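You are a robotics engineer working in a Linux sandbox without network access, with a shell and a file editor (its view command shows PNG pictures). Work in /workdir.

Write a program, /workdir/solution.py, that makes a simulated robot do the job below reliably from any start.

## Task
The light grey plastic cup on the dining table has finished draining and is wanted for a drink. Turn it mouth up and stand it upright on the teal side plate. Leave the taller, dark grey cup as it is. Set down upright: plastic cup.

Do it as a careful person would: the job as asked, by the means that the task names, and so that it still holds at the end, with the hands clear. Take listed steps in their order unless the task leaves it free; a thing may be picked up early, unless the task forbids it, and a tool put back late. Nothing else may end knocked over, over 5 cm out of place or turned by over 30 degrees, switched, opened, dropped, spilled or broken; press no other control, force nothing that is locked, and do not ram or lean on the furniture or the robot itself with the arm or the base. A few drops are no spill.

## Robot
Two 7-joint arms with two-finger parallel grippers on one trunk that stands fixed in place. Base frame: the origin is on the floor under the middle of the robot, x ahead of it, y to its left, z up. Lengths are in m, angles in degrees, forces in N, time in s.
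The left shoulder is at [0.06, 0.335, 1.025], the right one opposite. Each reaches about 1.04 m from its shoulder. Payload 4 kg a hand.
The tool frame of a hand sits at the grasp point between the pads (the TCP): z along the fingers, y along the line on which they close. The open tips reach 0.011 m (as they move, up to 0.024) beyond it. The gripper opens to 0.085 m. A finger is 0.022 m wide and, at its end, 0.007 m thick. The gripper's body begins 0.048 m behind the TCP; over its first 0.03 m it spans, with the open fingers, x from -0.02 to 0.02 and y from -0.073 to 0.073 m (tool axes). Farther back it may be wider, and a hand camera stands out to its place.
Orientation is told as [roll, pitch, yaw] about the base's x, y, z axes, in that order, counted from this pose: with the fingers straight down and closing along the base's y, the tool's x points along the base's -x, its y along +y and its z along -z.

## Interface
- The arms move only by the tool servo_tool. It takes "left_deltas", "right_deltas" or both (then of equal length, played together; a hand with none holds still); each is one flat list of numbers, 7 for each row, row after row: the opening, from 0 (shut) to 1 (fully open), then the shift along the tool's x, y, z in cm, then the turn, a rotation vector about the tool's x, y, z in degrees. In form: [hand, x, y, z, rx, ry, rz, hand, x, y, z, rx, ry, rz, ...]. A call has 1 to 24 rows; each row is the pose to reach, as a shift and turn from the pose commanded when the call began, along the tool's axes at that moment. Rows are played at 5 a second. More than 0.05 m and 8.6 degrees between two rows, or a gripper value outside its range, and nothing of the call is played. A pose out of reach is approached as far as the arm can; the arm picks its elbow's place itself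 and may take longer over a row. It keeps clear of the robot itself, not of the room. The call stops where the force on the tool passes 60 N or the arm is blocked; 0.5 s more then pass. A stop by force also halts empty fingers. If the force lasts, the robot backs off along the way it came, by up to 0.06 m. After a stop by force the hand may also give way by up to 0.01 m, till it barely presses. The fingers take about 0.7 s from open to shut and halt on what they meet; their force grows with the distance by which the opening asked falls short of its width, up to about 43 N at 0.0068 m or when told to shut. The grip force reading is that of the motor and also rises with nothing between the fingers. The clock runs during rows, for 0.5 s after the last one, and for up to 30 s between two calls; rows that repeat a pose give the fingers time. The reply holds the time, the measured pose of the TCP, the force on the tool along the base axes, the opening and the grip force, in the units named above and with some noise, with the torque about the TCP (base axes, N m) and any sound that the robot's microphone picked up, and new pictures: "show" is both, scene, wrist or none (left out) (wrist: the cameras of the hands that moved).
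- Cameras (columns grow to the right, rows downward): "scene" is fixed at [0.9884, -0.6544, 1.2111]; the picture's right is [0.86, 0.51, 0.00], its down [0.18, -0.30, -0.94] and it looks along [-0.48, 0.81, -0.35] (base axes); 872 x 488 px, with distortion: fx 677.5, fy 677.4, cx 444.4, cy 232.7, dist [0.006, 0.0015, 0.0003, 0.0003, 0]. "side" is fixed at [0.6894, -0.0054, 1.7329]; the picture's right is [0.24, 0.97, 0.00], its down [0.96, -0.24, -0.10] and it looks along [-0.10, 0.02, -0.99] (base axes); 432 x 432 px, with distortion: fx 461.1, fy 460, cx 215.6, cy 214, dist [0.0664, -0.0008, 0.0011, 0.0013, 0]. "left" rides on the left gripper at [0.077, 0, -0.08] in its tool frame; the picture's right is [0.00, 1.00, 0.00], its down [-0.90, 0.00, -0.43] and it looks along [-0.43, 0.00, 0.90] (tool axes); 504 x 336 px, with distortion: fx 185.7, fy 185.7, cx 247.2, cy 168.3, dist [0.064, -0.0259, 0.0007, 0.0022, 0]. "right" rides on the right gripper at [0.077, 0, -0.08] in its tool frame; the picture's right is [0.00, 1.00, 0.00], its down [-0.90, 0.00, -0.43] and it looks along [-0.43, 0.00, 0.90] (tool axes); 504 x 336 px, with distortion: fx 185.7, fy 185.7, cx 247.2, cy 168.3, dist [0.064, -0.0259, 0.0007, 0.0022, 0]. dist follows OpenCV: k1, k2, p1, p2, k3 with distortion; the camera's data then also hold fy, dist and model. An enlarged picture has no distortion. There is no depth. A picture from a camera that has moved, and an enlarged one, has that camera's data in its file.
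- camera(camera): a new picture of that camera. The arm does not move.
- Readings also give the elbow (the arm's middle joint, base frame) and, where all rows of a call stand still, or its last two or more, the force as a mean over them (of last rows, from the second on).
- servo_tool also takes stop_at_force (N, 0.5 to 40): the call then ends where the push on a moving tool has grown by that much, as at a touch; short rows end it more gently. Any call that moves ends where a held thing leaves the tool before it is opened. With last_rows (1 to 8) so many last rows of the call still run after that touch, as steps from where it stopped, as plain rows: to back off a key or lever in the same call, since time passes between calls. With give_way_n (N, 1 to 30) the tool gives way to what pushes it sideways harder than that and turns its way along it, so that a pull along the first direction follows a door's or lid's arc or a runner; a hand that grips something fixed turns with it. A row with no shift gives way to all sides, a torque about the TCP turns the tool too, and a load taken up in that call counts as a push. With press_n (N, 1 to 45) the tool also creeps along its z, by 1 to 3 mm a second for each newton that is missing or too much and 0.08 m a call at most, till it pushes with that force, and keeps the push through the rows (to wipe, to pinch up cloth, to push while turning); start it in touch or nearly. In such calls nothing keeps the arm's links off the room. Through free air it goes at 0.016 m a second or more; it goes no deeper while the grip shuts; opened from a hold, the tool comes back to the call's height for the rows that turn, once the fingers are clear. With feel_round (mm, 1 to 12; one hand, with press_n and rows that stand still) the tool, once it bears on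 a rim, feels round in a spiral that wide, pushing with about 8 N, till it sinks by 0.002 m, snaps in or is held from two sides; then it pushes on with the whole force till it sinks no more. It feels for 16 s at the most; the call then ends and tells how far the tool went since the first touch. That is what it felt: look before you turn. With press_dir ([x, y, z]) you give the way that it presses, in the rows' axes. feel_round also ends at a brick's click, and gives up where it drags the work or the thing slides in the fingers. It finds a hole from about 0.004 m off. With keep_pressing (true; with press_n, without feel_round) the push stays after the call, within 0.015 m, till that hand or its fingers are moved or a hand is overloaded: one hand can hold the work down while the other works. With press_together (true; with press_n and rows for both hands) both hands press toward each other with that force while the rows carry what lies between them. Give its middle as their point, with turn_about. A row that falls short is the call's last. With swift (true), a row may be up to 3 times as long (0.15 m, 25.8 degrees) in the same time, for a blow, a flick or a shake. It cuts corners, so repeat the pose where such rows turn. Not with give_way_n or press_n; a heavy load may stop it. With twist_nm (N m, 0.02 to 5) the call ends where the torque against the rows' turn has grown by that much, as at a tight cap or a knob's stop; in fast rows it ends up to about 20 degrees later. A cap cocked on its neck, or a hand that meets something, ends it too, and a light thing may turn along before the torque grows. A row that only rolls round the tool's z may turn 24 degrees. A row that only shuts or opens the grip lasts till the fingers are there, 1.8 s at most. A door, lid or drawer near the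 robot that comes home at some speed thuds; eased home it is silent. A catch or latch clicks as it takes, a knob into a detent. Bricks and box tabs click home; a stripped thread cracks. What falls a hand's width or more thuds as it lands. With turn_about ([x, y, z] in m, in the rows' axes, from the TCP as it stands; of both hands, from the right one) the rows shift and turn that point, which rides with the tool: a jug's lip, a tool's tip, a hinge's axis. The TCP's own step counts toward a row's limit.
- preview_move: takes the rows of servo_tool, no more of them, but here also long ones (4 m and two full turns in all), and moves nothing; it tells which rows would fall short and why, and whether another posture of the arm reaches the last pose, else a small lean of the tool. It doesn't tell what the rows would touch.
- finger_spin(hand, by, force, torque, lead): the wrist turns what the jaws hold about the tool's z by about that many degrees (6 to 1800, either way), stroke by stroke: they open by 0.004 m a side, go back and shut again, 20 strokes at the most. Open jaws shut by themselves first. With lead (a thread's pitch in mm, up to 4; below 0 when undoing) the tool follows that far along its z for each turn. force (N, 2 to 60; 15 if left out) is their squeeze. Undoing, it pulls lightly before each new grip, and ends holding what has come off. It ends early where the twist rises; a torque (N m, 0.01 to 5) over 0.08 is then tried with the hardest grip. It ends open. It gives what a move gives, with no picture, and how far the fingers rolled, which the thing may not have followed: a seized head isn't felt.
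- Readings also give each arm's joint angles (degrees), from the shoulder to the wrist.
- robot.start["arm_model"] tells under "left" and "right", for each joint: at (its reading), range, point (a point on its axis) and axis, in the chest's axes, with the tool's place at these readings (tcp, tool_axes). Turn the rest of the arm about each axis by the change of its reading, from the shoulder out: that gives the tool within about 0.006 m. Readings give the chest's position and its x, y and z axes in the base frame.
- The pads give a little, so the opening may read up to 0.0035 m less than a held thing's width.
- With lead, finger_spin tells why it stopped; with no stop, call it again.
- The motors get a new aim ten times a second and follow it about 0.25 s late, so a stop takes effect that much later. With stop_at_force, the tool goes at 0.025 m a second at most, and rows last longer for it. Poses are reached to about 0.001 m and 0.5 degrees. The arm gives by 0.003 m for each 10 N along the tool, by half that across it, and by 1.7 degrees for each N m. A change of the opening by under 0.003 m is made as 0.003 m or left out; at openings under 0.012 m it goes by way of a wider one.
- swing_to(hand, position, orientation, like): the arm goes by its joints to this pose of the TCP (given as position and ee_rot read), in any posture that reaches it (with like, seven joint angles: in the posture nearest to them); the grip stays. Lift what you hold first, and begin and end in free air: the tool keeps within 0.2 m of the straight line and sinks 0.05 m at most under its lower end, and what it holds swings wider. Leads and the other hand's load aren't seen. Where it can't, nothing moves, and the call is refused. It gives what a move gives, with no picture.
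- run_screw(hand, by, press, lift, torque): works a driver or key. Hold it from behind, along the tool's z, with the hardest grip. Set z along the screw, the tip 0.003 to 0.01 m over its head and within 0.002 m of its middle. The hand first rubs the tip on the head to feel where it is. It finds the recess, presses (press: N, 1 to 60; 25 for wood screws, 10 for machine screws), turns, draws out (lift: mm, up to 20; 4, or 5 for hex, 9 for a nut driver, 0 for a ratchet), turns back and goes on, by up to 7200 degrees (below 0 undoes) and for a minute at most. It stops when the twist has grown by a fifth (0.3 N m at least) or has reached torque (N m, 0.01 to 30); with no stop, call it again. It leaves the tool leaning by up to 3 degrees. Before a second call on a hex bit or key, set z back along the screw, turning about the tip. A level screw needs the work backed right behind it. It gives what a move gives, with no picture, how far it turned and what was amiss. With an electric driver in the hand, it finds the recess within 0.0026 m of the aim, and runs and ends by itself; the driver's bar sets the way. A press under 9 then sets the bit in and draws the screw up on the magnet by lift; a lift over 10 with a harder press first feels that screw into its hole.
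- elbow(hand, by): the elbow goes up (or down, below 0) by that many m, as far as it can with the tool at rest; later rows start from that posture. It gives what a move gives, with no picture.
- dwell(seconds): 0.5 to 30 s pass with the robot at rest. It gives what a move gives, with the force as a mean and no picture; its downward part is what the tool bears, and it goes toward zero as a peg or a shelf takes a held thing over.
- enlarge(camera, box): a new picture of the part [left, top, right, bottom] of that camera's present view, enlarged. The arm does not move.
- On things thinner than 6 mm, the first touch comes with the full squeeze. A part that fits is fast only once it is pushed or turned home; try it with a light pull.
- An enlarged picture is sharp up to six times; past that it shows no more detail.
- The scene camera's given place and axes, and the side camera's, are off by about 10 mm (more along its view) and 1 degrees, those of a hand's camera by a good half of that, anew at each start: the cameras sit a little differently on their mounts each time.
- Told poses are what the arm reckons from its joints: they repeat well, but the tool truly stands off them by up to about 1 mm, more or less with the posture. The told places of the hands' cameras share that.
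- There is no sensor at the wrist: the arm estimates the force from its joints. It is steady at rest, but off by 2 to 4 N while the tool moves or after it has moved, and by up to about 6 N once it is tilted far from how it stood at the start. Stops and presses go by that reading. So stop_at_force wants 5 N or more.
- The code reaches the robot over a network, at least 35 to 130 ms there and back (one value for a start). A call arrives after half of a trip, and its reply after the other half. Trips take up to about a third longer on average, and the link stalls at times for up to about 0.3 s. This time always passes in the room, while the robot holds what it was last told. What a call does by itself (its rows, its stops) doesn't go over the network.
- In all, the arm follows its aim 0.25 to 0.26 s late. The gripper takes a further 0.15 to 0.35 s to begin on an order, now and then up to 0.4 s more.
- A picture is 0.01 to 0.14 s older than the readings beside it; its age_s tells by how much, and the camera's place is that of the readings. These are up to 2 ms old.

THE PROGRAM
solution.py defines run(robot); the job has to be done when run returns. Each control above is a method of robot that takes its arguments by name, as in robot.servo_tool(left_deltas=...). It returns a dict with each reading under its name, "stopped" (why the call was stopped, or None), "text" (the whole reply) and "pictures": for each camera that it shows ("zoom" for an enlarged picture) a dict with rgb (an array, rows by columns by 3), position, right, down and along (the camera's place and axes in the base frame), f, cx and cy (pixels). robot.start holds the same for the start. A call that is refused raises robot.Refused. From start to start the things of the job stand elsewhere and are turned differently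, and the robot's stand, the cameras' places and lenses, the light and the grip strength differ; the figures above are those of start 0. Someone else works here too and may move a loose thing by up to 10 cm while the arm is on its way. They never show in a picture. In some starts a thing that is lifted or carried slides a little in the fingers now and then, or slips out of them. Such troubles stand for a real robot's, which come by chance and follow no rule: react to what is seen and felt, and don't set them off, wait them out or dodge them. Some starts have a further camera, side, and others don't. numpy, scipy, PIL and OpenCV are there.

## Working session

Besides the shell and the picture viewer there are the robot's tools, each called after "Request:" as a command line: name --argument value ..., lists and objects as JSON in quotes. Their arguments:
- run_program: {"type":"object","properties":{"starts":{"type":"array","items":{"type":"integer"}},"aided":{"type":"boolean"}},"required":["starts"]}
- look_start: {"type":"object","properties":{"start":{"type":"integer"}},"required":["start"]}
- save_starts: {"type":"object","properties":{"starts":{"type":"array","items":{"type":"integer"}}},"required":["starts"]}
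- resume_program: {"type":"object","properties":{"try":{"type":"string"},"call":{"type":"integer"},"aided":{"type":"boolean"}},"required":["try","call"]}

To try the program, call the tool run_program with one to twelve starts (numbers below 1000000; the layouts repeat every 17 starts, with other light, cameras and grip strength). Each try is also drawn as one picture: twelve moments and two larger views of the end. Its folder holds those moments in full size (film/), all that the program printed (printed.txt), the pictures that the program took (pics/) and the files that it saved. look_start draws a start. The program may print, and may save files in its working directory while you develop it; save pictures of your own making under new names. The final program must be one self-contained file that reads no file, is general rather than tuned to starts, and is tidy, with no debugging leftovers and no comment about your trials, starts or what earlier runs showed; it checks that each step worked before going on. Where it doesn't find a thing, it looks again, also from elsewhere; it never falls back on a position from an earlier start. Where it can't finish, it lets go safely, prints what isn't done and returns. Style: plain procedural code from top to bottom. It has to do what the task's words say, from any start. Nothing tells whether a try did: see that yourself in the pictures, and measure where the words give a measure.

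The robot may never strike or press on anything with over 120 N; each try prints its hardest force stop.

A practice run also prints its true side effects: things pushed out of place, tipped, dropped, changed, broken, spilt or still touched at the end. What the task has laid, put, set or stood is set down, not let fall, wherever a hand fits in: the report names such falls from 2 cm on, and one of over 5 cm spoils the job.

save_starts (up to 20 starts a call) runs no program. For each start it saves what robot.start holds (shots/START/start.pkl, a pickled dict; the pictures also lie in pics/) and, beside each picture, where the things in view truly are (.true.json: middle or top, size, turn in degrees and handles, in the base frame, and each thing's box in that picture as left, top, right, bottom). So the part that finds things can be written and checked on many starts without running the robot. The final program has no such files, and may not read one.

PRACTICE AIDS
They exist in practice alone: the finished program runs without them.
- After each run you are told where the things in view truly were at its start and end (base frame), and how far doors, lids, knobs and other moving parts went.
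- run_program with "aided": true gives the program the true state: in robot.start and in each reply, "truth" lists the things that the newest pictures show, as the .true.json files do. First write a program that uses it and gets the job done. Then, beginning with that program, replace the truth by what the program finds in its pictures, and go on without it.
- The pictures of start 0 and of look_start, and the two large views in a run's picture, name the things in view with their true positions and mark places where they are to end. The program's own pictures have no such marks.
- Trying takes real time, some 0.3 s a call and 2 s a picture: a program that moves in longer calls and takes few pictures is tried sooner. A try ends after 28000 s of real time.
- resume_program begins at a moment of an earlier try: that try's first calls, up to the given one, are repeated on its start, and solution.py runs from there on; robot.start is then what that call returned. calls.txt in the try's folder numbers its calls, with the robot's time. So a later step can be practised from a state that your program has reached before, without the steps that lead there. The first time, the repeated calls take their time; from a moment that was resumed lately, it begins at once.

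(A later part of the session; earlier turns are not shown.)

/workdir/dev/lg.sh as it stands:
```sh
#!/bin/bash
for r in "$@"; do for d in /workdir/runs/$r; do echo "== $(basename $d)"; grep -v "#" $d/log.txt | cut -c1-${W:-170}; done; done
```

Request:
run_program --starts '[38,39,40,41,42,43,44,45]'

```text
start 38: the program ran to its end; ended at 187 s after 167 calls; force stops 0; side effects: none; picture: runs/015_start38/film.png
truly, at the start (base frame, m): 
truly, at the end (base frame, m): plastic cup middle [0.748, 0.085, 0.819], turned -81.0 degrees; side plate middle [0.75, 0.085, 0.771], turned 135.0 degrees; tall plastic cup middle [0.592, -0.015, 0.824], turned 135.0 degrees; lid middle [0.77, 0.264, 0.816], turned 135.0 degrees; modelling clay tub middle [0.77, 0.264, 0.789], turned 135.0 degrees; charging cable middle [0.685, 0.293, 0.74]; bottle cap middle [0.485, 0.042, 0.767], turned 135.0 degrees; screwdriver middle [0.919, -0.019, 0.771], turned -97.0 degrees; door key middle [0.887, -0.05, 0.762], turned 145.0 degrees
truly, parts that move: keyboard delete key slides from 0 (shut) to 2 (open) mm: -0 at the start, -0 to -0 on the way, -0 at the end; keyboard enter key slides from 0 (shut) to 2 (open) mm: -0 at the start, -0 to -0 on the way, -0 at the end; keyboard zero key slides from 0 (shut) to 2 (open) mm: -0 at the start, -0 to -0 on the way, -0 at the end
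Setback: forced drop.
Done: the cup stands mouth up on the plate.

start 39: the program ran to its end; ended at 201 s after 169 calls; force stops 0; side effects: none; picture: runs/015_start39/film.png
truly, at the start (base frame, m): 
truly, at the end (base frame, m): plastic cup middle [0.783, 0.05, 0.819], turned 177.0 degrees; side plate middle [0.785, 0.049, 0.771], turned 135.0 degrees; tall plastic cup middle [0.628, -0.051, 0.824], turned 135.0 degrees; lid middle [0.805, 0.228, 0.816], turned 135.0 degrees; modelling clay tub middle [0.805, 0.228, 0.789], turned 135.0 degrees; charging cable middle [0.72, 0.258, 0.74]; bottle cap middle [0.521, 0.006, 0.767], turned 135.0 degrees; screwdriver middle [0.954, -0.054, 0.771], turned -97.0 degrees; door key middle [0.922, -0.085, 0.762], turned 145.0 degrees
truly, parts that move: keyboard delete key slides from 0 (shut) to 2 (open) mm: -0 at the start, -0 to -0 on the way, -0 at the end; keyboard zero key slides from 0 (shut) to 2 (open) mm: -0 at the start, -0 to -0 on the way, -0 at the end; keyboard nine key slides from 0 (shut) to 2 (open) mm: -0 at the start, -0 to -0 on the way, -0 at the end; keyboard eight key slides from 0 (shut) to 2 (open) mm: -0 at the start, -0 to -0 on the way, -0 at the end; keyboard p key slides from 0 (shut) to 2 (open) mm: -0 at the start, -0 to -0 on the way, -0 at the end; keyboard o key slides from 0 (shut) to 2 (open) mm: -0 at the start, -0 to -0 on the way, -0 at the end; keyboard seven key slides from 0 (shut) to 2 (open) mm: -0 at the start, -0 to -0 on the way, -0 at the end
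Setback: forced drop.
Setback: the left hand did not arrive (stopped in row 13 (left hand): the held thing left the tool; the commanded pose is now the measured one).
Done: the cup stands mouth up on the plate.

start 40: the program ran to its end; ended at 187 s after 169 calls; force stops 0; side effects: none; picture: runs/015_start40/film.png
truly, at the start (base frame, m): 
truly, at the end (base frame, m): plastic cup middle [0.714, 0.12, 0.819], turned -69.0 degrees; side plate middle [0.714, 0.12, 0.771], turned 135.0 degrees; tall plastic cup middle [0.557, 0.02, 0.824], turned 135.0 degrees; lid middle [0.735, 0.299, 0.816], turned 135.0 degrees; modelling clay tub middle [0.735, 0.299, 0.789], turned 135.0 degrees; charging cable middle [0.65, 0.328, 0.74]; bottle cap middle [0.45, 0.077, 0.767], turned 135.0 degrees; screwdriver middle [0.883, 0.016, 0.771], turned -97.0 degrees; door key middle [0.852, -0.015, 0.762], turned 145.0 degrees
truly, parts that move: keyboard delete key slides from 0 (shut) to 2 (open) mm: -0 at the start, -0 to -0 on the way, -0 at the end; keyboard zero key slides from 0 (shut) to 2 (open) mm: -0 at the start, -0 to -0 on the way, -0 at the end; keyboard p key slides from 0 (shut) to 2 (open) mm: -0 at the start, -0 to -0 on the way, -0 at the end; keyboard enter key slides from 0 (shut) to 2 (open) mm: -0 at the start, -0 to -0 on the way, -0 at the end; keyboard shift key slides from 0 (shut) to 2 (open) mm: -0 at the start, -0 to -0 on the way, -0 at the end; keyboard nine key slides from 0 (shut) to 2 (open) mm: -0 at the start, -0 to -0 on the way, -0 at the end
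Setback: forced drop.
Done: the cup stands mouth up on the plate.

start 41: the program ran to its end; ended at 172 s after 148 calls; force stops 0; side effects: none; picture: runs/015_start41/film.png
truly, at the start (base frame, m): 
truly, at the end (base frame, m): plastic cup middle [0.75, 0.012, 0.819], turned 169.0 degrees; side plate middle [0.75, 0.014, 0.771], turned 135.0 degrees; lid middle [0.77, 0.193, 0.816], turned 135.0 degrees; tall plastic cup middle [0.592, -0.086, 0.824], turned 135.0 degrees; modelling clay tub middle [0.77, 0.193, 0.789], turned 135.0 degrees; charging cable middle [0.685, 0.222, 0.74]; bottle cap middle [0.485, -0.029, 0.767], turned 135.0 degrees; door key middle [0.887, -0.121, 0.762], turned 145.0 degrees; screwdriver middle [0.919, -0.09, 0.771], turned -97.0 degrees
truly, parts that move: keyboard zero key slides from 0 (shut) to 2 (open) mm: -0 at the start, -0 to -0 on the way, -0 at the end; keyboard nine key slides from 0 (shut) to 2 (open) mm: -0 at the start, -0 to -0 on the way, -0 at the end; keyboard delete key slides from 0 (shut) to 2 (open) mm: -0 at the start, -0 to -0 on the way, -0 at the end; keyboard eight key slides from 0 (shut) to 2 (open) mm: -0 at the start, -0 to -0 on the way, -0 at the end; keyboard seven key slides from 0 (shut) to 2 (open) mm: -0 at the start, -0 to -0 on the way, -0 at the end; keyboard p key slides from 0 (shut) to 2 (open) mm: -0 at the start, -0 to -0 on the way, -0 at the end; keyboard six key slides from 0 (shut) to 2 (open) mm: -0 at the start, -0 to -0 on the way, -0 at the end; keyboard o key slides from 0 (shut) to 2 (open) mm: -0 at the start, -0 to -0 on the way, -0 at the end
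Setback: the cup has moved.
Setback: forced drop.
Done: the cup stands mouth up on the plate.

start 42: the program ran to its end; ended at 157 s after 155 calls; force stops 0; side effects: none; picture: runs/015_start42/film.png
truly, at the start (base frame, m): 
truly, at the end (base frame, m): plastic cup middle [0.785, 0.118, 0.819], turned 99.0 degrees; side plate middle [0.785, 0.12, 0.771], turned 135.0 degrees; tall plastic cup middle [0.628, 0.02, 0.824], turned 135.0 degrees; lid middle [0.805, 0.299, 0.816], turned 135.0 degrees; modelling clay tub middle [0.805, 0.299, 0.789], turned 135.0 degrees; charging cable middle [0.72, 0.328, 0.74]; bottle cap middle [0.521, 0.077, 0.767], turned 135.0 degrees; door key middle [0.922, -0.015, 0.762], turned 145.0 degrees; screwdriver middle [0.954, 0.016, 0.771], turned -97.0 degrees
truly, parts that move: keyboard delete key slides from 0 (shut) to 2 (open) mm: -0 at the start, -0 to -0 on the way, -0 at the end; keyboard zero key slides from 0 (shut) to 2 (open) mm: -0 at the start, -0 to -0 on the way, -0 at the end; keyboard nine key slides from 0 (shut) to 2 (open) mm: -0 at the start, -0 to -0 on the way, -0 at the end; keyboard eight key slides from 0 (shut) to 2 (open) mm: -0 at the start, -0 to -0 on the way, -0 at the end; keyboard p key slides from 0 (shut) to 2 (open) mm: -0 at the start, -0 to -0 on the way, -0 at the end; keyboard o key slides from 0 (shut) to 2 (open) mm: -0 at the start, -0 to -0 on the way, -0 at the end; keyboard seven key slides from 0 (shut) to 2 (open) mm: -0 at the start, -0 to -0 on the way, -0 at the end; keyboard enter key slides from 0 (shut) to 2 (open) mm: -0 at the start, -0 to -0 on the way, -0 at the end
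Setback: the right hand did not arrive (stopped in row 10 (right hand): the held thing left the tool; the commanded pose is now the measured one).
Setback: forced drop.
Done: the cup stands mouth up on the plate.

start 43: the program ran to its end; ended at 236 s after 207 calls; force stops 0; side effects: none; picture: runs/015_start43/film.png
truly, at the start (base frame, m): 
truly, at the end (base frame, m): plastic cup middle [0.75, 0.083, 0.819], turned -117.0 degrees; side plate middle [0.75, 0.085, 0.771], turned 135.0 degrees; lid middle [0.77, 0.264, 0.816], turned 135.0 degrees; tall plastic cup middle [0.574, -0.02, 0.824], turned 138.0 degrees; modelling clay tub middle [0.77, 0.264, 0.789], turned 135.0 degrees; charging cable middle [0.685, 0.293, 0.74]; bottle cap middle [0.485, 0.042, 0.767], turned 135.0 degrees; door key middle [0.887, -0.05, 0.762], turned 145.0 degrees; screwdriver middle [0.919, -0.019, 0.771], turned -97.0 degrees
truly, parts that move: keyboard delete key slides from 0 (shut) to 2 (open) mm: -0 at the start, -0 to -0 on the way, -0 at the end; keyboard zero key slides from 0 (shut) to 2 (open) mm: -0 at the start, -0 to -0 on the way, -0 at the end; keyboard nine key slides from 0 (shut) to 2 (open) mm: -0 at the start, -0 to -0 on the way, -0 at the end; keyboard eight key slides from 0 (shut) to 2 (open) mm: -0 at the start, -0 to -0 on the way, -0 at the end; keyboard p key slides from 0 (shut) to 2 (open) mm: -0 at the start, -0 to -0 on the way, -0 at the end; keyboard o key slides from 0 (shut) to 2 (open) mm: -0 at the start, -0 to -0 on the way, -0 at the end; keyboard seven key slides from 0 (shut) to 2 (open) mm: -0 at the start, -0 to -0 on the way, -0 at the end; keyboard enter key slides from 0 (shut) to 2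 (open) mm: -0 at the start, -0 to -0 on the way, -0 at the end
Setback: forced drop.
Setback: the right hand did not arrive (stopped in row 13 (right hand): the held thing left the tool; the commanded pose is now the measured one).
Setback: the left hand did not arrive (stopped in row 8 (left hand): the held thing left the tool; the commanded pose is now the measured one).
Done: the cup stands mouth up on the plate.

start 44: the program ran to its end; ended at 140 s after 123 calls; force stops 0; side effects: none; picture: runs/015_start44/film.png
truly, at the start (base frame, m): 
truly, at the end (base frame, m): plastic cup middle [0.786, 0.12, 0.819], turned -172.0 degrees; side plate middle [0.785, 0.12, 0.771], turned 135.0 degrees; lid middle [0.805, 0.299, 0.816], turned 135.0 degrees; tall plastic cup middle [0.628, 0.02, 0.824], turned 135.0 degrees; modelling clay tub middle [0.805, 0.299, 0.789], turned 135.0 degrees; charging cable middle [0.72, 0.328, 0.74]; bottle cap middle [0.521, 0.077, 0.767], turned 135.0 degrees; door key middle [0.922, -0.015, 0.762], turned 145.0 degrees; screwdriver middle [0.954, 0.016, 0.771], turned -97.0 degrees
truly, parts that move: keyboard zero key slides from 0 (shut) to 2 (open) mm: -0 at the start, -0 to -0 on the way, -0 at the end; keyboard delete key slides from 0 (shut) to 2 (open) mm: -0 at the start, -0 to -0 on the way, -0 at the end; keyboard nine key slides from 0 (shut) to 2 (open) mm: -0 at the start, -0 to -0 on the way, -0 at the end; keyboard eight key slides from 0 (shut) to 2 (open) mm: -0 at the start, -0 to -0 on the way, -0 at the end; keyboard seven key slides from 0 (shut) to 2 (open) mm: -0 at the start, -0 to -0 on the way, -0 at the end; keyboard p key slides from 0 (shut) to 2 (open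) mm: -0 at the start, -0 to -0 on the way, -0 at the end; keyboard o key slides from 0 (shut) to 2 (open) mm: -0 at the start, -0 to -0 on the way, -0 at the end; keyboard six key slides from 0 (shut) to 2 (open) mm: -0 at the start, -0 to -0 on the way, -0 at the end
Setback: the cup has moved.
Setback: forced drop.
Done: the cup stands mouth up on the plate.

start 45: the program ran to its end; ended at 169 s after 151 calls; force stops 0; side effects: none; picture: runs/015_start45/film.png
truly, at the start (base frame, m): 
truly, at the end (base frame, m): plastic cup middle [0.75, 0.084, 0.819], turned 169.0 degrees; side plate middle [0.75, 0.085, 0.771], turned 135.0 degrees; lid middle [0.77, 0.264, 0.816], turned 135.0 degrees; tall plastic cup middle [0.592, -0.015, 0.824], turned 135.0 degrees; modelling clay tub middle [0.77, 0.264, 0.789], turned 135.0 degrees; charging cable middle [0.685, 0.293, 0.74]; bottle cap middle [0.485, 0.042, 0.767], turned 135.0 degrees; door key middle [0.887, -0.05, 0.762], turned 145.0 degrees; screwdriver middle [0.919, -0.019, 0.771], turned -97.0 degrees
truly, parts that move: keyboard delete key slides from 0 (shut) to 2 (open) mm: -0 at the start, -0 to -0 on the way, -0 at the end; keyboard zero key slides from 0 (shut) to 2 (open) mm: -0 at the start, -0 to -0 on the way, -0 at the end; keyboard nine key slides from 0 (shut) to 2 (open) mm: -0 at the start, -0 to -0 on the way, -0 at the end; keyboard eight key slides from 0 (shut) to 2 (open) mm: -0 at the start, -0 to -0 on the way, -0 at the end; keyboard p key slides from 0 (shut) to 2 (open) mm: -0 at the start, -0 to -0 on the way, -0 at the end; keyboard o key slides from 0 (shut) to 2 (open) mm: -0 at the start, -0 to -0 on the way, -0 at the end; keyboard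 seven key slides from 0 (shut) to 2 (open) mm: -0 at the start, -0 to -0 on the way, -0 at the end; keyboard enter key slides from 0 (shut) to 2 (open) mm: -0 at the start, -0 to -0 on the way, -0 at the end
Setback: forced drop.
Setback: the cup has moved.
Done: the cup stands mouth up on the plate.
```

```bash
cd /workdir; W=135 dev/lg.sh 015_start43 | grep -E "pick|give|place|MOVED dark|DROP|SETBACK|lookout|preview|SOUND" ; grep "cand dark" runs/015_start43/log.txt | awk '$NF>0.6{print $1,$4}' | uniq | tr '\n' ' ' | sed 's/,0\.7[0-9]*\]/]/g'; grep -h -E "lookout|preview|refused" runs/015*/log.txt | cut -c1-200
```

```text
[34] pick right (0.022 50 0 180) [0.748,-0.112,0.848] [0.253,0.725,-0.641]
[54] give [0.762,0.057,0.849] [0.383,0.663,-0.643] take [0.746,0.09,0.84] [0.291,-0.597,-0.748] cup [-0.455,0.796,-0.399]
[56] FORCED DROP right 8 43 [0.,-0.07,0.089] [-0.006,-0.024,-1.]
[56] SETBACK 59.3 forced drop
[67] pick right (0.022 50 0 0) [0.724,-0.123,0.796] [0.166,0.66,-0.732]
[86] give [0.729,0.059,0.829] [0.166,0.621,-0.766] take [0.747,0.09,0.83] [0.274,-0.669,-0.691] cup [0.609,0.79,-0.077]
[87] SETBACK 93.5 the right hand did not arrive (stopped in row 13 (right hand): the held thing left the tool; the commanded pose is no
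[97] MOVED dark cup [0.592,-0.016,0.761] [0.575,-0.02,0.76]
[98] pick right (0.02 72 0.005 180) [0.657,-0.07,0.801] [0.159,0.398,-0.904]
[102] MOVED dark cup [0.575,-0.02,0.761] [0.578,-0.015,0.762]
[118] give [0.765,0.058,0.853] [0.542,0.542,-0.643] take [0.746,0.091,0.84] [0.174,-0.681,-0.711] cup [-0.603,0.7,-0.383]
[123] MOVED dark cup [0.576,-0.018,0.761] [0.573,-0.022,0.759]
[129] MOVED dark cup [0.573,-0.022,0.761] [0.574,-0.017,0.762]
[143] MOVED dark cup [0.575,-0.017,0.761] [0.573,-0.023,0.76]
[149] preview left hand would fall short: row 23, 24 (row 23: joint 7 at its end (1 is at the shoulder); short by 0.001 m and 43.0 degr
[150] place [0.743,0.091,0.823] [0.683,-0.666,-0.3]
[152] SETBACK 175 the left hand did not arrive (stopped in row 8 (left hand): the held thing left the tool; the commanded pose is now t
[163] pick left (0.055 108 0.007 0) [0.745,0.087,0.809] [0.289,-0.468,-0.835]
[167] MOVED dark cup [0.572,-0.022,0.761] [0.566,-0.029,0.757]
[175] MOVED dark cup [0.566,-0.028,0.761] [0.561,-0.034,0.758]
[180] MOVED dark cup [0.561,-0.034,0.761] [0.571,-0.022,0.755]
[186] place [0.74,0.1,0.823] [0.557,-0.735,-0.386]
#[30] [0.592,-0.016] #[30] [0.592,-0.016] #[33] [0.592,-0.016] #[33] [0.591,-0.016] #[33] [0.592,-0.016] #[38] [0.592,-0.016] #[42] [0.592,-0.016] #[46] [0.592,-0.016] #[46] [0.591,-0.017] #[53] [0.592,-0.016] #[66] [0.591,-0.017] #[71] [0.592,-0.016] #[75] [0.592,-0.017] #[75] [0.592,-0.016] #[75] [0.592,-0.017] #[79] [0.592,-0.016] #[85] [0.592,-0.016] #[97] [0.575,-0.02] #[97] [0.582,-0.014] #[97] [0.575,-0.02] #[102] [0.578,-0.015] #[106] [0.578,-0.017] #[110] [0.576,-0.019] #[117] [0.576,-0.018] #[117] [0.574,-0.02] #[123] [0.573,-0.022] #[148] [0.574,-0.02] #[162] [0.572,-0.022] #[162] [0.573,-0.022] #[162] [0.572,-0.022] #[167] [0.565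,-0.03] #[167] [0.566,-0.03] #[167] [0.566,-0.029] #[171] [0.566,-0.028] #[191] [0.572,-0.02] #[195] [0.572,-0.021] #[195] [0.573,-0.02] #[200] [0.574,-0.02] #[207] [0.573,-0.022] #[207] [0.572,-0.024] [67] preview right hand would fall short: row 14, 15, 16, 17, 18 (row 14: joint 4 at its end (1 is at the shoulder); short by 0.004 m and 2.0 degrees; no clear posture reaches the last pose from here;
[68] preview left hand would fall short: row 23, 24 (row 23: joint 4 at its end (1 is at the shoulder); short by 0.017 m and 6.0 degrees; no clear posture reaches the last pose from here; it does with
[69] preview right hand would fall short: row 14, 15, 16, 17, 18, 19 (row 14: joint 4 at its end (1 is at the shoulder); short by 0.016 m and 6.0 degrees; no clear posture reaches the last pose from h
[70] preview left hand would fall short: row 22, 23, 24 (row 22: joint 4 at its end (1 is at the shoulder); short by 0.024 m and 12.0 degrees; no clear posture reaches the last pose from here; it does
[71] preview left hand would fall short: row 20, 21, 22, 23, 24 (row 20: joint 4 at its end (1 is at the shoulder); short by 0.006 m and 3.0 degrees; no clear posture reaches the last pose from here; 
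[72] preview right hand would fall short: row 17, 18, 19, 20, 21, 22, 23 (row 17: joint 4 at its end (1 is at the shoulder); short by 0.014 m and 7.0 degrees; no clear posture reaches the last pose fr
[73] preview right hand would fall short: row 16, 17, 18 (row 16: joint 4 at its end (1 is at the shoulder); short by 0.006 m and 2.0 degrees; no clear posture reaches the last pose from here; it does
[74] preview right hand would fall short: row 17, 18, 19, 20, 21, 22 (row 17: joint 4 at its end (1 is at the shoulder); short by 0.01 m and 5.0 degrees; no clear posture reaches the last pose from he
[75] preview left hand would fall short: row 19, 20, 21, 22, 23, 24 (row 19: joint 4 at its end (1 is at the shoulder); short by 0.012 m and 6.0 degrees; no clear posture reaches the last pose from he
[76] preview right hand would fall short: row 12, 13, 14, 15, 16, 17, 18, 19, 20, 21 (row 12: joint 4 at its end (1 is at the shoulder); short by 0.009 m and 5.0 degrees; no clear posture reaches the 
[149] preview left hand would fall short: row 23, 24 (row 23: joint 7 at its end (1 is at the shoulder); short by 0.001 m and 43.0 degrees; another posture of the arm reaches the last pose)
```

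View /workdir/runs/015_start43/film.png

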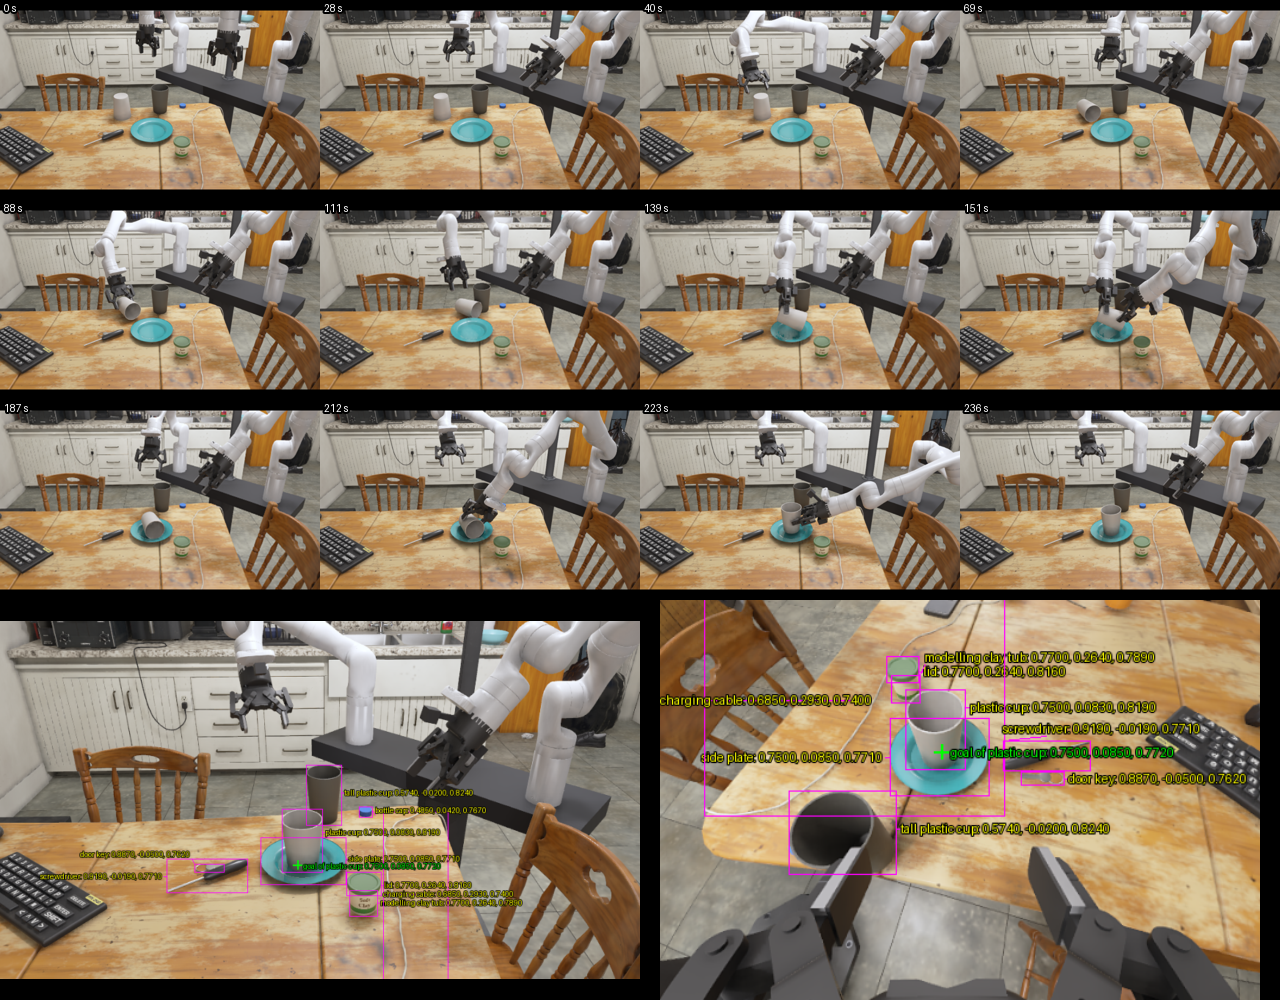

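```bash
cd /workdir; wc dev/main.py; sed -n 1,420p dev/main.py
```

```text
  912  5467 43334 dev/main.py
"""Turn the light grey cup mouth up and stand it on the teal plate.

One hand takes the cup by its closed end and offers it to the other, which takes it
round the waist and sets it down. The cup is only ever touched on the outside.

Poses are 4x4 matrices in the base frame. A cup's or plate's pose has its origin in the
middle of its underside and its z toward its mouth. `world` holds all that is known.
"""
import itertools

import cv2
import numpy as np
from scipy.ndimage import map_coordinates, maximum_filter1d
from scipy.optimize import least_squares
from scipy.spatial import ConvexHull
from scipy.spatial.distance import cdist
from scipy.spatial.transform import Rotation

UP = np.array([0.0, 0.0, 1.0])
FINGERS_DOWN = np.diag([-1.0, 1.0, -1.0])
SIDE = {"left": 1, "right": -1}
OTHER = {"left": "right", "right": "left"}
CAMERAS = ("left", "right", "scene")
EDGE_POINTS = 90

# Shapes: radius at the bottom, radius at the mouth, height.
CUP = (0.033, 0.042, 0.1075)
DARK_CUP = (0.033, 0.0415, 0.127)
PLATE = (0.055, 0.09, 0.022)
PLATE_RIM = (0.09, 0.09, 0.003)
PLATE_FLOOR = 0.005
CLUTTER_HEIGHT = 0.065

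# Grips: height on the cup, angle from the cup's axis to the fingers, TCP short of that axis, roll.
# From a waist grip the cup can be stood mouth up; from an end grip it has to change hands first.
WAIST_GRIP = (0.055, 108, 0.007, 0)
END_GRIPS = ((0.022, 50, 0.0, 180), (0.022, 50, 0.0, 0), (0.02, 72, 0.005, 180), (0.02, 72, 0.005, 0))
FULL_OPENING = 0.085
HOLDING_FORCE = 14
STAND_OFF = 0.085

# The room kept on the way. The cup travels low, so that it has not far to fall.
HAND_CLEARANCE = 0.025
CUP_CLEARANCE = 0.012

# Metres and degrees for each row.
BRISK = (0.025, 6.5)
SLOW = (0.012, 4.0)

MAX_STEPS = 40
MAX_SETBACKS_IN_A_ROW = 8

# Where the hands first look from: back, aside and up from the plate; heading, tilt, roll.
SURVEY = ((0.15, 0.13, 0.22, 5, 18, 175), (0.06, 0.14, 0.24, 15, 32, 85), (0.02, 0.12, 0.22, 30, 65, 10),
          (0.1, 0.19, 0.24, 35, 45, 0))

# Where they look from when something is missing: the spot's offset from the plate (ahead, aside); heading, tilt.
SEARCH = ((0.0, 0.05, 35, 40), (0.08, 0.1, 15, 50), (-0.05, 0.0, 65, 35), (-0.12, 0.15, 20, 20))

# The hand and wrist as balls in the tool frame: x, y, z, radius.
HAND_BALLS = np.array(
    [(0, s * y, z, r) for s in (-1, 1)
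     for y, z, r in ((0.047, 0.002, 0.012), (0.05, -0.02, 0.013), (0.056, -0.047, 0.02), (0.054, -0.08, 0.02))]
    + [(0, 0, -0.07, 0.023), (0, 0, -0.115, 0.042), (0, 0, -0.16, 0.042), (0, 0, -0.21, 0.045),
       (0, 0, -0.26, 0.048), (0, 0, -0.31, 0.07), (-0.038, 0, -0.1, 0.023), (0.08, 0, -0.098, 0.026),
       (0.058, 0.025, -0.15, 0.026), (0.058, -0.025, -0.15, 0.026)])
CUP_BALLS = np.array(
    [(0, 0, 0.035, 0.036), (0, 0, 0.07, 0.039)]
    + [((r - 0.008) * np.cos(a), (r - 0.008) * np.sin(a), z, 0.01)
       for r, z in ((CUP[0], 0.008), (CUP[1], CUP[2] - 0.008)) for a in np.arange(8) * np.pi / 4])


class Setback(Exception):
    """A step did not work out."""


# ---------------------------------------------------------------- geometry

def unit(v):
    return v / (np.linalg.norm(v, axis=-1, keepdims=True) + 1e-12)


def dot(a, b):
    return np.sum(a * b, axis=-1, keepdims=True)


def angle(a, b):
    return np.degrees(np.arccos(np.clip(dot(a, b)[..., 0], -1, 1)))


def turn(rotvec):
    rotvec = np.asarray(rotvec, float)
    return Rotation.from_rotvec(rotvec.reshape(-1, 3)).as_matrix().reshape(*rotvec.shape, 3)


def spin(axis, degrees):
    return turn(np.radians(degrees)[..., None] * np.eye(3)["xyz".index(axis)])


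def swing(a, b):
    """The rotation vector that takes direction a to b the shortest way."""
    return unit(np.cross(a, b) + [1e-9, 0, 0]) * np.radians(angle(a, b))[..., None]


def frame(position=(0, 0, 0), axes=np.eye(3)):
    position = np.asarray(position, float)
    pose = np.zeros((*np.broadcast_shapes(position.shape[:-1], axes.shape[:-2]), 4, 4))
    pose[..., :3, :3], pose[..., :3, 3], pose[..., 3, 3] = axes, position, 1
    return pose


def place(pose):
    return pose[..., :3, 3]


def axis_of(pose):
    return pose[..., :3, 2]


def backed(pose, distance):
    return pose @ frame(-distance * UP)


def raised(pose, height):
    return frame(np.multiply.outer(height, UP)) @ pose


def pointing(heading, tilt, roll):
    """Tool axes leaning by tilt from straight down toward heading; at roll 0 the camera is on top."""
    return spin("z", heading) @ spin("y", -np.asarray(tilt)) @ FINGERS_DOWN @ spin("z", np.add(roll, 180))


def grid(*ranges):
    return np.stack(np.meshgrid(*ranges, indexing="ij"), -1).reshape(-1, len(ranges)).astype(float)


def ramp(x, zero, one):
    return np.clip((x - zero) / (one - zero), 0, 1)


def shortlist(cost):
    """Indices to try in turn: the cheapest, then ever more different ones; none of infinite cost."""
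    count = np.isfinite(cost).sum()
    return np.argsort(cost)[np.unique(np.geomspace(1, count, 24).astype(int)) - 1] if count else []


def apart(a, b):
    """How far two poses of a cup lie apart, at the end where it is more."""
    return np.max([np.linalg.norm(place(backed(a, -s)) - place(backed(b, -s)), axis=-1) for s in (0, CUP[2])], 0)


# ---------------------------------------------------------------- pictures

def make_view(name, picture):
    """A picture's camera and, for each colour of interest, how well each pixel has it."""
    rgb = cv2.GaussianBlur(picture["rgb"].astype(np.float32), (0, 0), 0.7)
    red, green, blue = np.moveaxis(np.log(rgb + 8), -1, 0)
    warmth = red - blue
    woody = (warmth > 0.45) & (red > green) & (green > blue) & (green > 4.3)
    shade = green - np.median(green[woody] if woody.mean() > 0.01 else green)
    not_teal = ramp(red - green, -0.16, -0.08)
    return {
        "name": name,
        "position": np.array(picture["position"], float),
        "axes": Rotation.from_matrix([picture["right"], picture["down"], picture["along"]]).as_matrix(),
        "focal": np.array([picture["f"], picture.get("fy", picture["f"])]),
        "centre": np.array([picture["cx"], picture["cy"]]),
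        "dist": picture.get("dist", np.zeros(5)),
        "lab": cv2.cvtColor(rgb / 255, cv2.COLOR_RGB2Lab) * np.float32([0.5, 1, 1]),
        "grain": blue,
        "wood": ramp(warmth, 0.15, 0.3) * ramp(shade, -0.8, -0.6) * ramp(red - green, -0.02, 0.02),
        "light": ramp(warmth, 0.4, 0.22) * not_teal * ramp(shade, -0.5, -0.25),
        "dark": ramp(warmth, 0.6, 0.4) * not_teal * ramp(shade, -0.1, -0.35),
        "teal": ramp(green - red, 0.06, 0.14) * ramp(blue - red, 0.03, 0.1) * ramp(green - blue, -0.2, -0.1),
    }


def remounted(view, error):
    return dict(view, position=view["position"] + error[:3] @ view["axes"], axes=turn(error[3:]) @ view["axes"])


def take_views(robot, world, names=CAMERAS):
    return [remounted(make_view(name, robot.camera(camera=name)["pictures"][name]),
                      world["mounts"][CAMERAS.index(name)]) for name in names]


def project(view, points):
    local = (points - view["position"]) @ view["axes"].T
    x, y = (np.clip(local[..., k] / np.maximum(local[..., 2], 1e-3), -1.7, 1.7) for k in (0, 1))
    k1, k2, p1, p2 = view["dist"][:4]
    rr = x * x + y * y
    gain = 1 + k1 * rr + k2 * rr * rr
    bent = np.stack([x * gain + 2 * p1 * x * y + p2 * (rr + 2 * x * x),
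                     y * gain + 2 * p2 * x * y + p1 * (rr + 2 * y * y)], -1)
    return bent * view["focal"] + view["centre"]


def sample(image, pixels):
    """The image at these pixels; NaN outside of it."""
    return map_coordinates(image, [pixels[..., 1], pixels[..., 0]], order=1, cval=np.nan)


def match_grain(views, centre, reach):
    """Patches of table top found in two views: (view number, ray in the camera's axes) for both."""
    step, half, count = 0.002, 14, 360
    span = (np.arange(count) - count / 2) * step
    plane = (centre + grid(span, span, [0])).reshape(count, count, 3)
    grain, bare = [], []
    for view in views:
        flat, wood = (np.nan_to_num(sample(view[key], project(view, plane))) for key in ("grain", "wood"))
        grain.append(cv2.GaussianBlur(flat, (0, 0), 1.2) - cv2.GaussianBlur(flat, (0, 0), 6))
        bare.append(cv2.blur(wood, (33, 33)) > 0.92)
    wide = half + reach
    spots = range(wide, count - wide, 20)
    matches = []
    for (a, b), i, j in itertools.product(itertools.combinations(range(len(views)), 2), spots, spots):
        if not (bare[a][i, j] and bare[b][i, j]):
            continue
        fit = cv2.matchTemplate(grain[b][i - wide:i + wide + 1, j - wide:j + wide + 1],
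                                grain[a][i - half:i + half + 1, j - half:j + half + 1], cv2.TM_CCOEFF_NORMED)
        u, v = np.unravel_index(fit.argmax(), fit.shape)
        if fit[u, v] < 0.72 or min(u, v) == 0 or max(u, v) == 2 * reach:
            continue
        du, dv = ((lo - hi) / (2 * (lo + hi - 2 * top) - 1e-9)
                  for lo, top, hi in (fit[u - 1:u + 2, v], fit[u, v - 1:v + 2]))
        shifted = plane[i, j] + step * np.array([u + du - reach, v + dv - reach, 0])
        matches.append([(k, *(views[k]["axes"] @ (point - views[k]["position"])))
                        for k, point in ((a, plane[i, j]), (b, shifted))])
    return np.array(matches).reshape(-1, 2, 4)


def calibrate(views, centre):
    """How each camera is off on its mount, and the table's height, from the grain of the wood."""
    doubt = np.repeat([0.005, 0.008, 0.005, 0.008, 0.01, 0.015], 3)

    def corrected(x):
        return [remounted(view, x[:-1].reshape(-1, 6)[CAMERAS.index(view["name"])]) for view in views]

    def misfit(x):
        seen, index = corrected(x), matches[..., 0].astype(int)
        origins = np.array([view["position"] for view in seen])[index]
        rays = np.einsum("nki,nkij->nkj", matches[..., 1:], np.array([view["axes"] for view in seen])[index])
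        hits = origins + rays * (x[-1] - origins[..., 2:]) / rays[..., 2:]
        return np.append((hits[:, 0, :2] - hits[:, 1, :2]) / 0.001, x[:-1] / doubt)

    guess = np.append(0 * doubt, centre[2])
    for reach, loss in ((20, "soft_l1"), (8, "cauchy"), (3, "cauchy")):
        matches = match_grain(corrected(guess), np.append(centre[:2], guess[-1]), reach)
        fit = least_squares(misfit, guess, loss=loss, x_scale=0.01, ftol=1e-5)
        guess = fit.x
    note("calib", len(matches), np.median(np.abs(fit.fun)), guess[-1])
    if len(matches) < 150 or np.median(np.abs(fit.fun)) > 1.5:
        raise Setback("the cameras do not agree on the table top")
    return guess[:-1].reshape(-1, 6), guess[-1]


def outline(view, pose, shape, count):
    """Points once round the silhouette of a tapered round thing."""
    r0, r1, height = shape
    base, axis = place(pose), axis_of(pose)
    eye = view["position"] - base
    along = dot(eye, axis)
    near = unit(eye - along * axis)
    steep = (r0 + (r1 - r0) * along / height) / (dot(eye, near) + 1e-9)
    limb = np.arccos(np.clip(steep, -1, 1))
    s = (np.arange(count) + 0.5) / count
    front, back = limb * (2 * s - 1), limb + 2 * (np.pi - limb) * s
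    around = np.concatenate([np.where(along > 0, front, -back), limb + 0 * s,
                             np.where(along > height, back, -front), -limb + 0 * s], -1)[..., None]
    # Seen end on, a single rim is the whole silhouette.
    level = np.where(np.abs(steep) < 1, np.concatenate([0 * s, s, 0 * s + 1, 1 - s]), along * steep > 0)[..., None]
    radial = np.cos(around) * near[..., None, :] + np.sin(around) * np.cross(axis, near)[..., None, :]
    return base[..., None, :] + level * height * axis[..., None, :] + (r0 + (r1 - r0) * level) * radial


def tangents(rim):
    return np.roll(rim, -1, -2) - np.roll(rim, 1, -2)


def score(views, colour, poses, shape):
    """From 0 to 1: how well the colour fills the silhouette of each pose and ends at its edge."""
    total, weight = 0, 0.5
    for view in views:
        rim = project(view, outline(view, poses, shape, 7))
        share = np.linalg.norm(tangents(rim), axis=-1) + 1e-9
        share /= share.sum(-1, keepdims=True)
        middle = (rim * share[..., None]).sum(-2, keepdims=True)
        core, inner, outer = (sample(view[colour], middle + k * (rim - middle)) for k in (0.62, 0.82, 1.25))
        contrast = np.minimum(core, inner) * (1 - 0.8 * outer)
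        total += np.nansum(contrast * share, -1)
        weight += np.sum(np.isfinite(contrast) * share, -1)
    return total / weight


def find_edges(view, colour, pose, shape, reach):
    """Silhouette points, the picture's edges next to them, and the normals scaled by their accuracy."""
    points = outline(view, pose, shape, 200)
    length = np.cumsum(np.linalg.norm(tangents(project(view, points)), axis=1))
    points = points[np.searchsorted(length, length[-1] * np.arange(EDGE_POINTS) / EDGE_POINTS)]
    rim = project(view, points)
    normal = unit(tangents(rim)[:, ::-1] * [1, -1])
    normal *= np.sign(dot(normal, rim - rim.mean(0)))
    scale = view["focal"][0] / np.maximum(dot(points - view["position"], view["axes"][2]), 0.02)
    line = rim[:, None] + (np.maximum(reach * scale, 2.5) * np.linspace(-1, 1, 41))[..., None] * normal[:, None]
    across = 1.2 * normal[:, None]
    jump = np.linalg.norm([sample(plane, line + across) - sample(plane, line - across)
                           for plane in np.moveaxis(view["lab"], -1, 0)], axis=0)
    inside, outside = (sample(view[colour], line + k * across) for k in (-2.5, 2.5))
    strength = np.nan_to_num(np.minimum(jump, 12 + 0.2 * jump) * inside * (1.3 - outside))
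    best = strength.argmax(1)
    found = (strength.max(1) > 2) & (best > 0) & (best < 40)
    accuracy = np.maximum((0.003 if view["name"] == "scene" else 0.0012) * scale, 0.6)
    return points[found], line[found, best[found]], (normal / accuracy)[found]


def refine(views, colour, pose, shape, axes, free):
    """The pose fitted to the edges in all views, and the share of its outline that each view bears out.

    At first it shifts along and turns about only those of the axes that are marked as free.
    """
    def change(x):
        shift, lean = axes @ (x * mask).reshape(2, 3, 1)
        middle = place(backed(pose, -shape[2] / 2))
        return frame(middle + shift[:, 0], turn(lean[:, 0])) @ frame(-middle)

    def gaps(x):
        moved = change(x)
        return [dot(project(view, points @ moved[:3, :3].T + place(moved)) - edge, normal)[:, 0]
                for view, (points, edge, normal) in zip(views, edges)]

    for reach, mask in ((0.012, free), (0.007, free), (0.006, 1), (0.004, 1), (0.003, 1)):
        edges = [find_edges(view, colour, pose, shape, reach + 0.004 * (view["name"] == "scene")) for view in views]
        x = least_squares(lambda x: np.concatenate([*gaps(x), x / np.repeat([0.002, 0.02], 3)]),
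                          np.zeros(6), loss="soft_l1" if mask is free else "cauchy", x_scale=0.01, ftol=1e-4).x
        borne_out = [np.sum(np.abs(gap) < 1.3) / EDGE_POINTS for gap in gaps(x)]
        pose = change(x) @ pose
    return pose, borne_out


def locate(views, colour, poses, shape, axes=np.eye(3), free=(1, 1, 1, 0, 0, 1), expected=None):
    """The best of the candidate poses, fitted; None unless two views bear it out."""
    probes = balls(poses, grid(*[(-0.5 * shape[0], 0.5 * shape[0])] * 2, [shape[2] / 2], [0]))[..., :3]
    poses = poses[np.nansum([sample(view[colour], project(view, probes)) for view in views], 0).mean(-1) > 0.9]
    scores = score(views, colour, poses, shape)
    starts = [] if expected is None else [expected]
    while len(starts) < 4 and len(poses) and scores.max() > 0.2:
        starts.append(poses[scores.argmax()])
        distinct = apart(poses, starts[-1]) > 0.025
        poses, scores = poses[distinct], scores[distinct]
    best, best_merit = None, 0.2
    for start in starts:
        pose, borne_out = refine(views, colour, start, shape, axes, free)
        merit = score(views, colour, pose, shape) * sum(borne_out) * (1.1 if start is expected else 1)
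        note("   cand", colour, place(pose), axis_of(pose), score(views, colour, pose, shape), borne_out, merit, level=2)
        if sorted(borne_out)[-2] > 0.33 and merit > best_merit:
            best, best_merit = pose, merit
    return best


def table_spots(world, step):
    return grid(np.arange(0.3, 1.25, step), np.arange(-0.6, 0.6, step), [world["table"]])


def find_crockery(views, world):
    """Bring the places of the plate and the dark cup up to date; give the names of those that were seen."""
    spots = frame(table_spots(world, 0.012))
    seen = set()
    for name, colour, shape, height in (("plate", "teal", PLATE_RIM, 0.017), ("dark cup", "dark", DARK_CUP, 0)):
        pose = locate(views, colour, raised(spots, height), shape)
        if pose is not None and abs(place(pose)[2] - height - world["table"]) < 0.006:
            if name in world and np.linalg.norm(place(world[name])[:2] - place(pose)[:2]) > 0.005:
                note("MOVED", name, place(world[name]), place(pose))
            world[name] = frame([*place(pose)[:2], world["table"]])
            seen.add(name)
        else:
            note("UNSEEN", name)
    return seen


def find_resting_cup(views, world):
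    """The cup on the table or on the plate: mouth down, mouth up or on its side."""
    spots = table_spots(world, 0.014)
    spots[np.linalg.norm(spots - place(world["plate"]), axis=1) < PLATE[1], 2] += 2 * PLATE_FLOOR
    overturn = frame(CUP[2] * UP, FINGERS_DOWN)
    lying = frame(spots + np.mean(CUP[:2]) * UP, spin("z", np.arange(0, 360, 20))[:, None] @ spin("y", 85))
    poses = np.concatenate([frame(spots), frame(spots) @ overturn, backed(lying, CUP[2] / 2).reshape(-1, 4, 4)])
    pose = locate(views, "light", poses, CUP, expected=world["cup"])
    # Only the taper tells the mouth from the base, so the other way round gets a fit of its own.
    return None if pose is None else locate(views, "light", pose @ overturn[None], CUP, expected=pose)


def find_held_cup(views, grip_pose, load):
    """The cup between the pads, where it may have slid along them and swivelled about their axis."""
    middle = place(backed(load, -CUP[2] / 2)) * [1, 0, 1]
    square = turn(swing(axis_of(load), unit(axis_of(load) * [1, 0, 1]))) @ load[:3, :3]
    expected = grip_pose @ backed(frame(middle, square), CUP[2] / 2)
    x = grid(np.arange(-0.03, 0.031, 0.005), [0], np.arange(-0.03, 0.031, 0.005), np.arange(-48, 49, 6))
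    poses = grip_pose @ backed(frame(middle + x[:, :3], spin("y", x[:, 3]) @ square), CUP[2] / 2)
    return locate(views, "light", poses, CUP, grip_pose[:3, :3], (1, 0, 1, 0, 1, 0), expected)


def find_clutter(views, world):
    """Other things that stand on the table, as (place, radius, height)."""
    def bare(height):
        clear = np.array([sample(view["wood"] + view["teal"], project(view, spots + height * UP)) for view in views])
        return np.nansum(clear, 0) / (np.isfinite(clear).sum(0) + 0.5)

    def islands(mask):
        number, labels = cv2.connectedComponents(mask.reshape(count, count).astype(np.uint8))
        return [spots[labels.ravel() == k] for k in range(1, number)]

    step, count = 0.01, 90
    span = (np.arange(count) - count / 2) * step
    spots = place(world["plate"]) + grid(span, span, [0])
    edges = ConvexHull(max(islands(bare(0) > 0.7), key=len)[:, :2]).equations
    filled = (bare(CLUTTER_HEIGHT - 0.015) < 0.35) & np.all(spots[:, :2] @ edges[:, :2].T + edges[:, 2] < -0.02, 1)
    for name in ("cup", "dark cup"):
        filled &= np.linalg.norm((spots - place(world[name]))[:, :2], axis=1) > 0.07
    return [(island.mean(0), np.linalg.norm(island - island.mean(0), axis=1).max() + step, CLUTTER_HEIGHT)
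            for island in islands(filled) if 6 < len(island) < 150]
```

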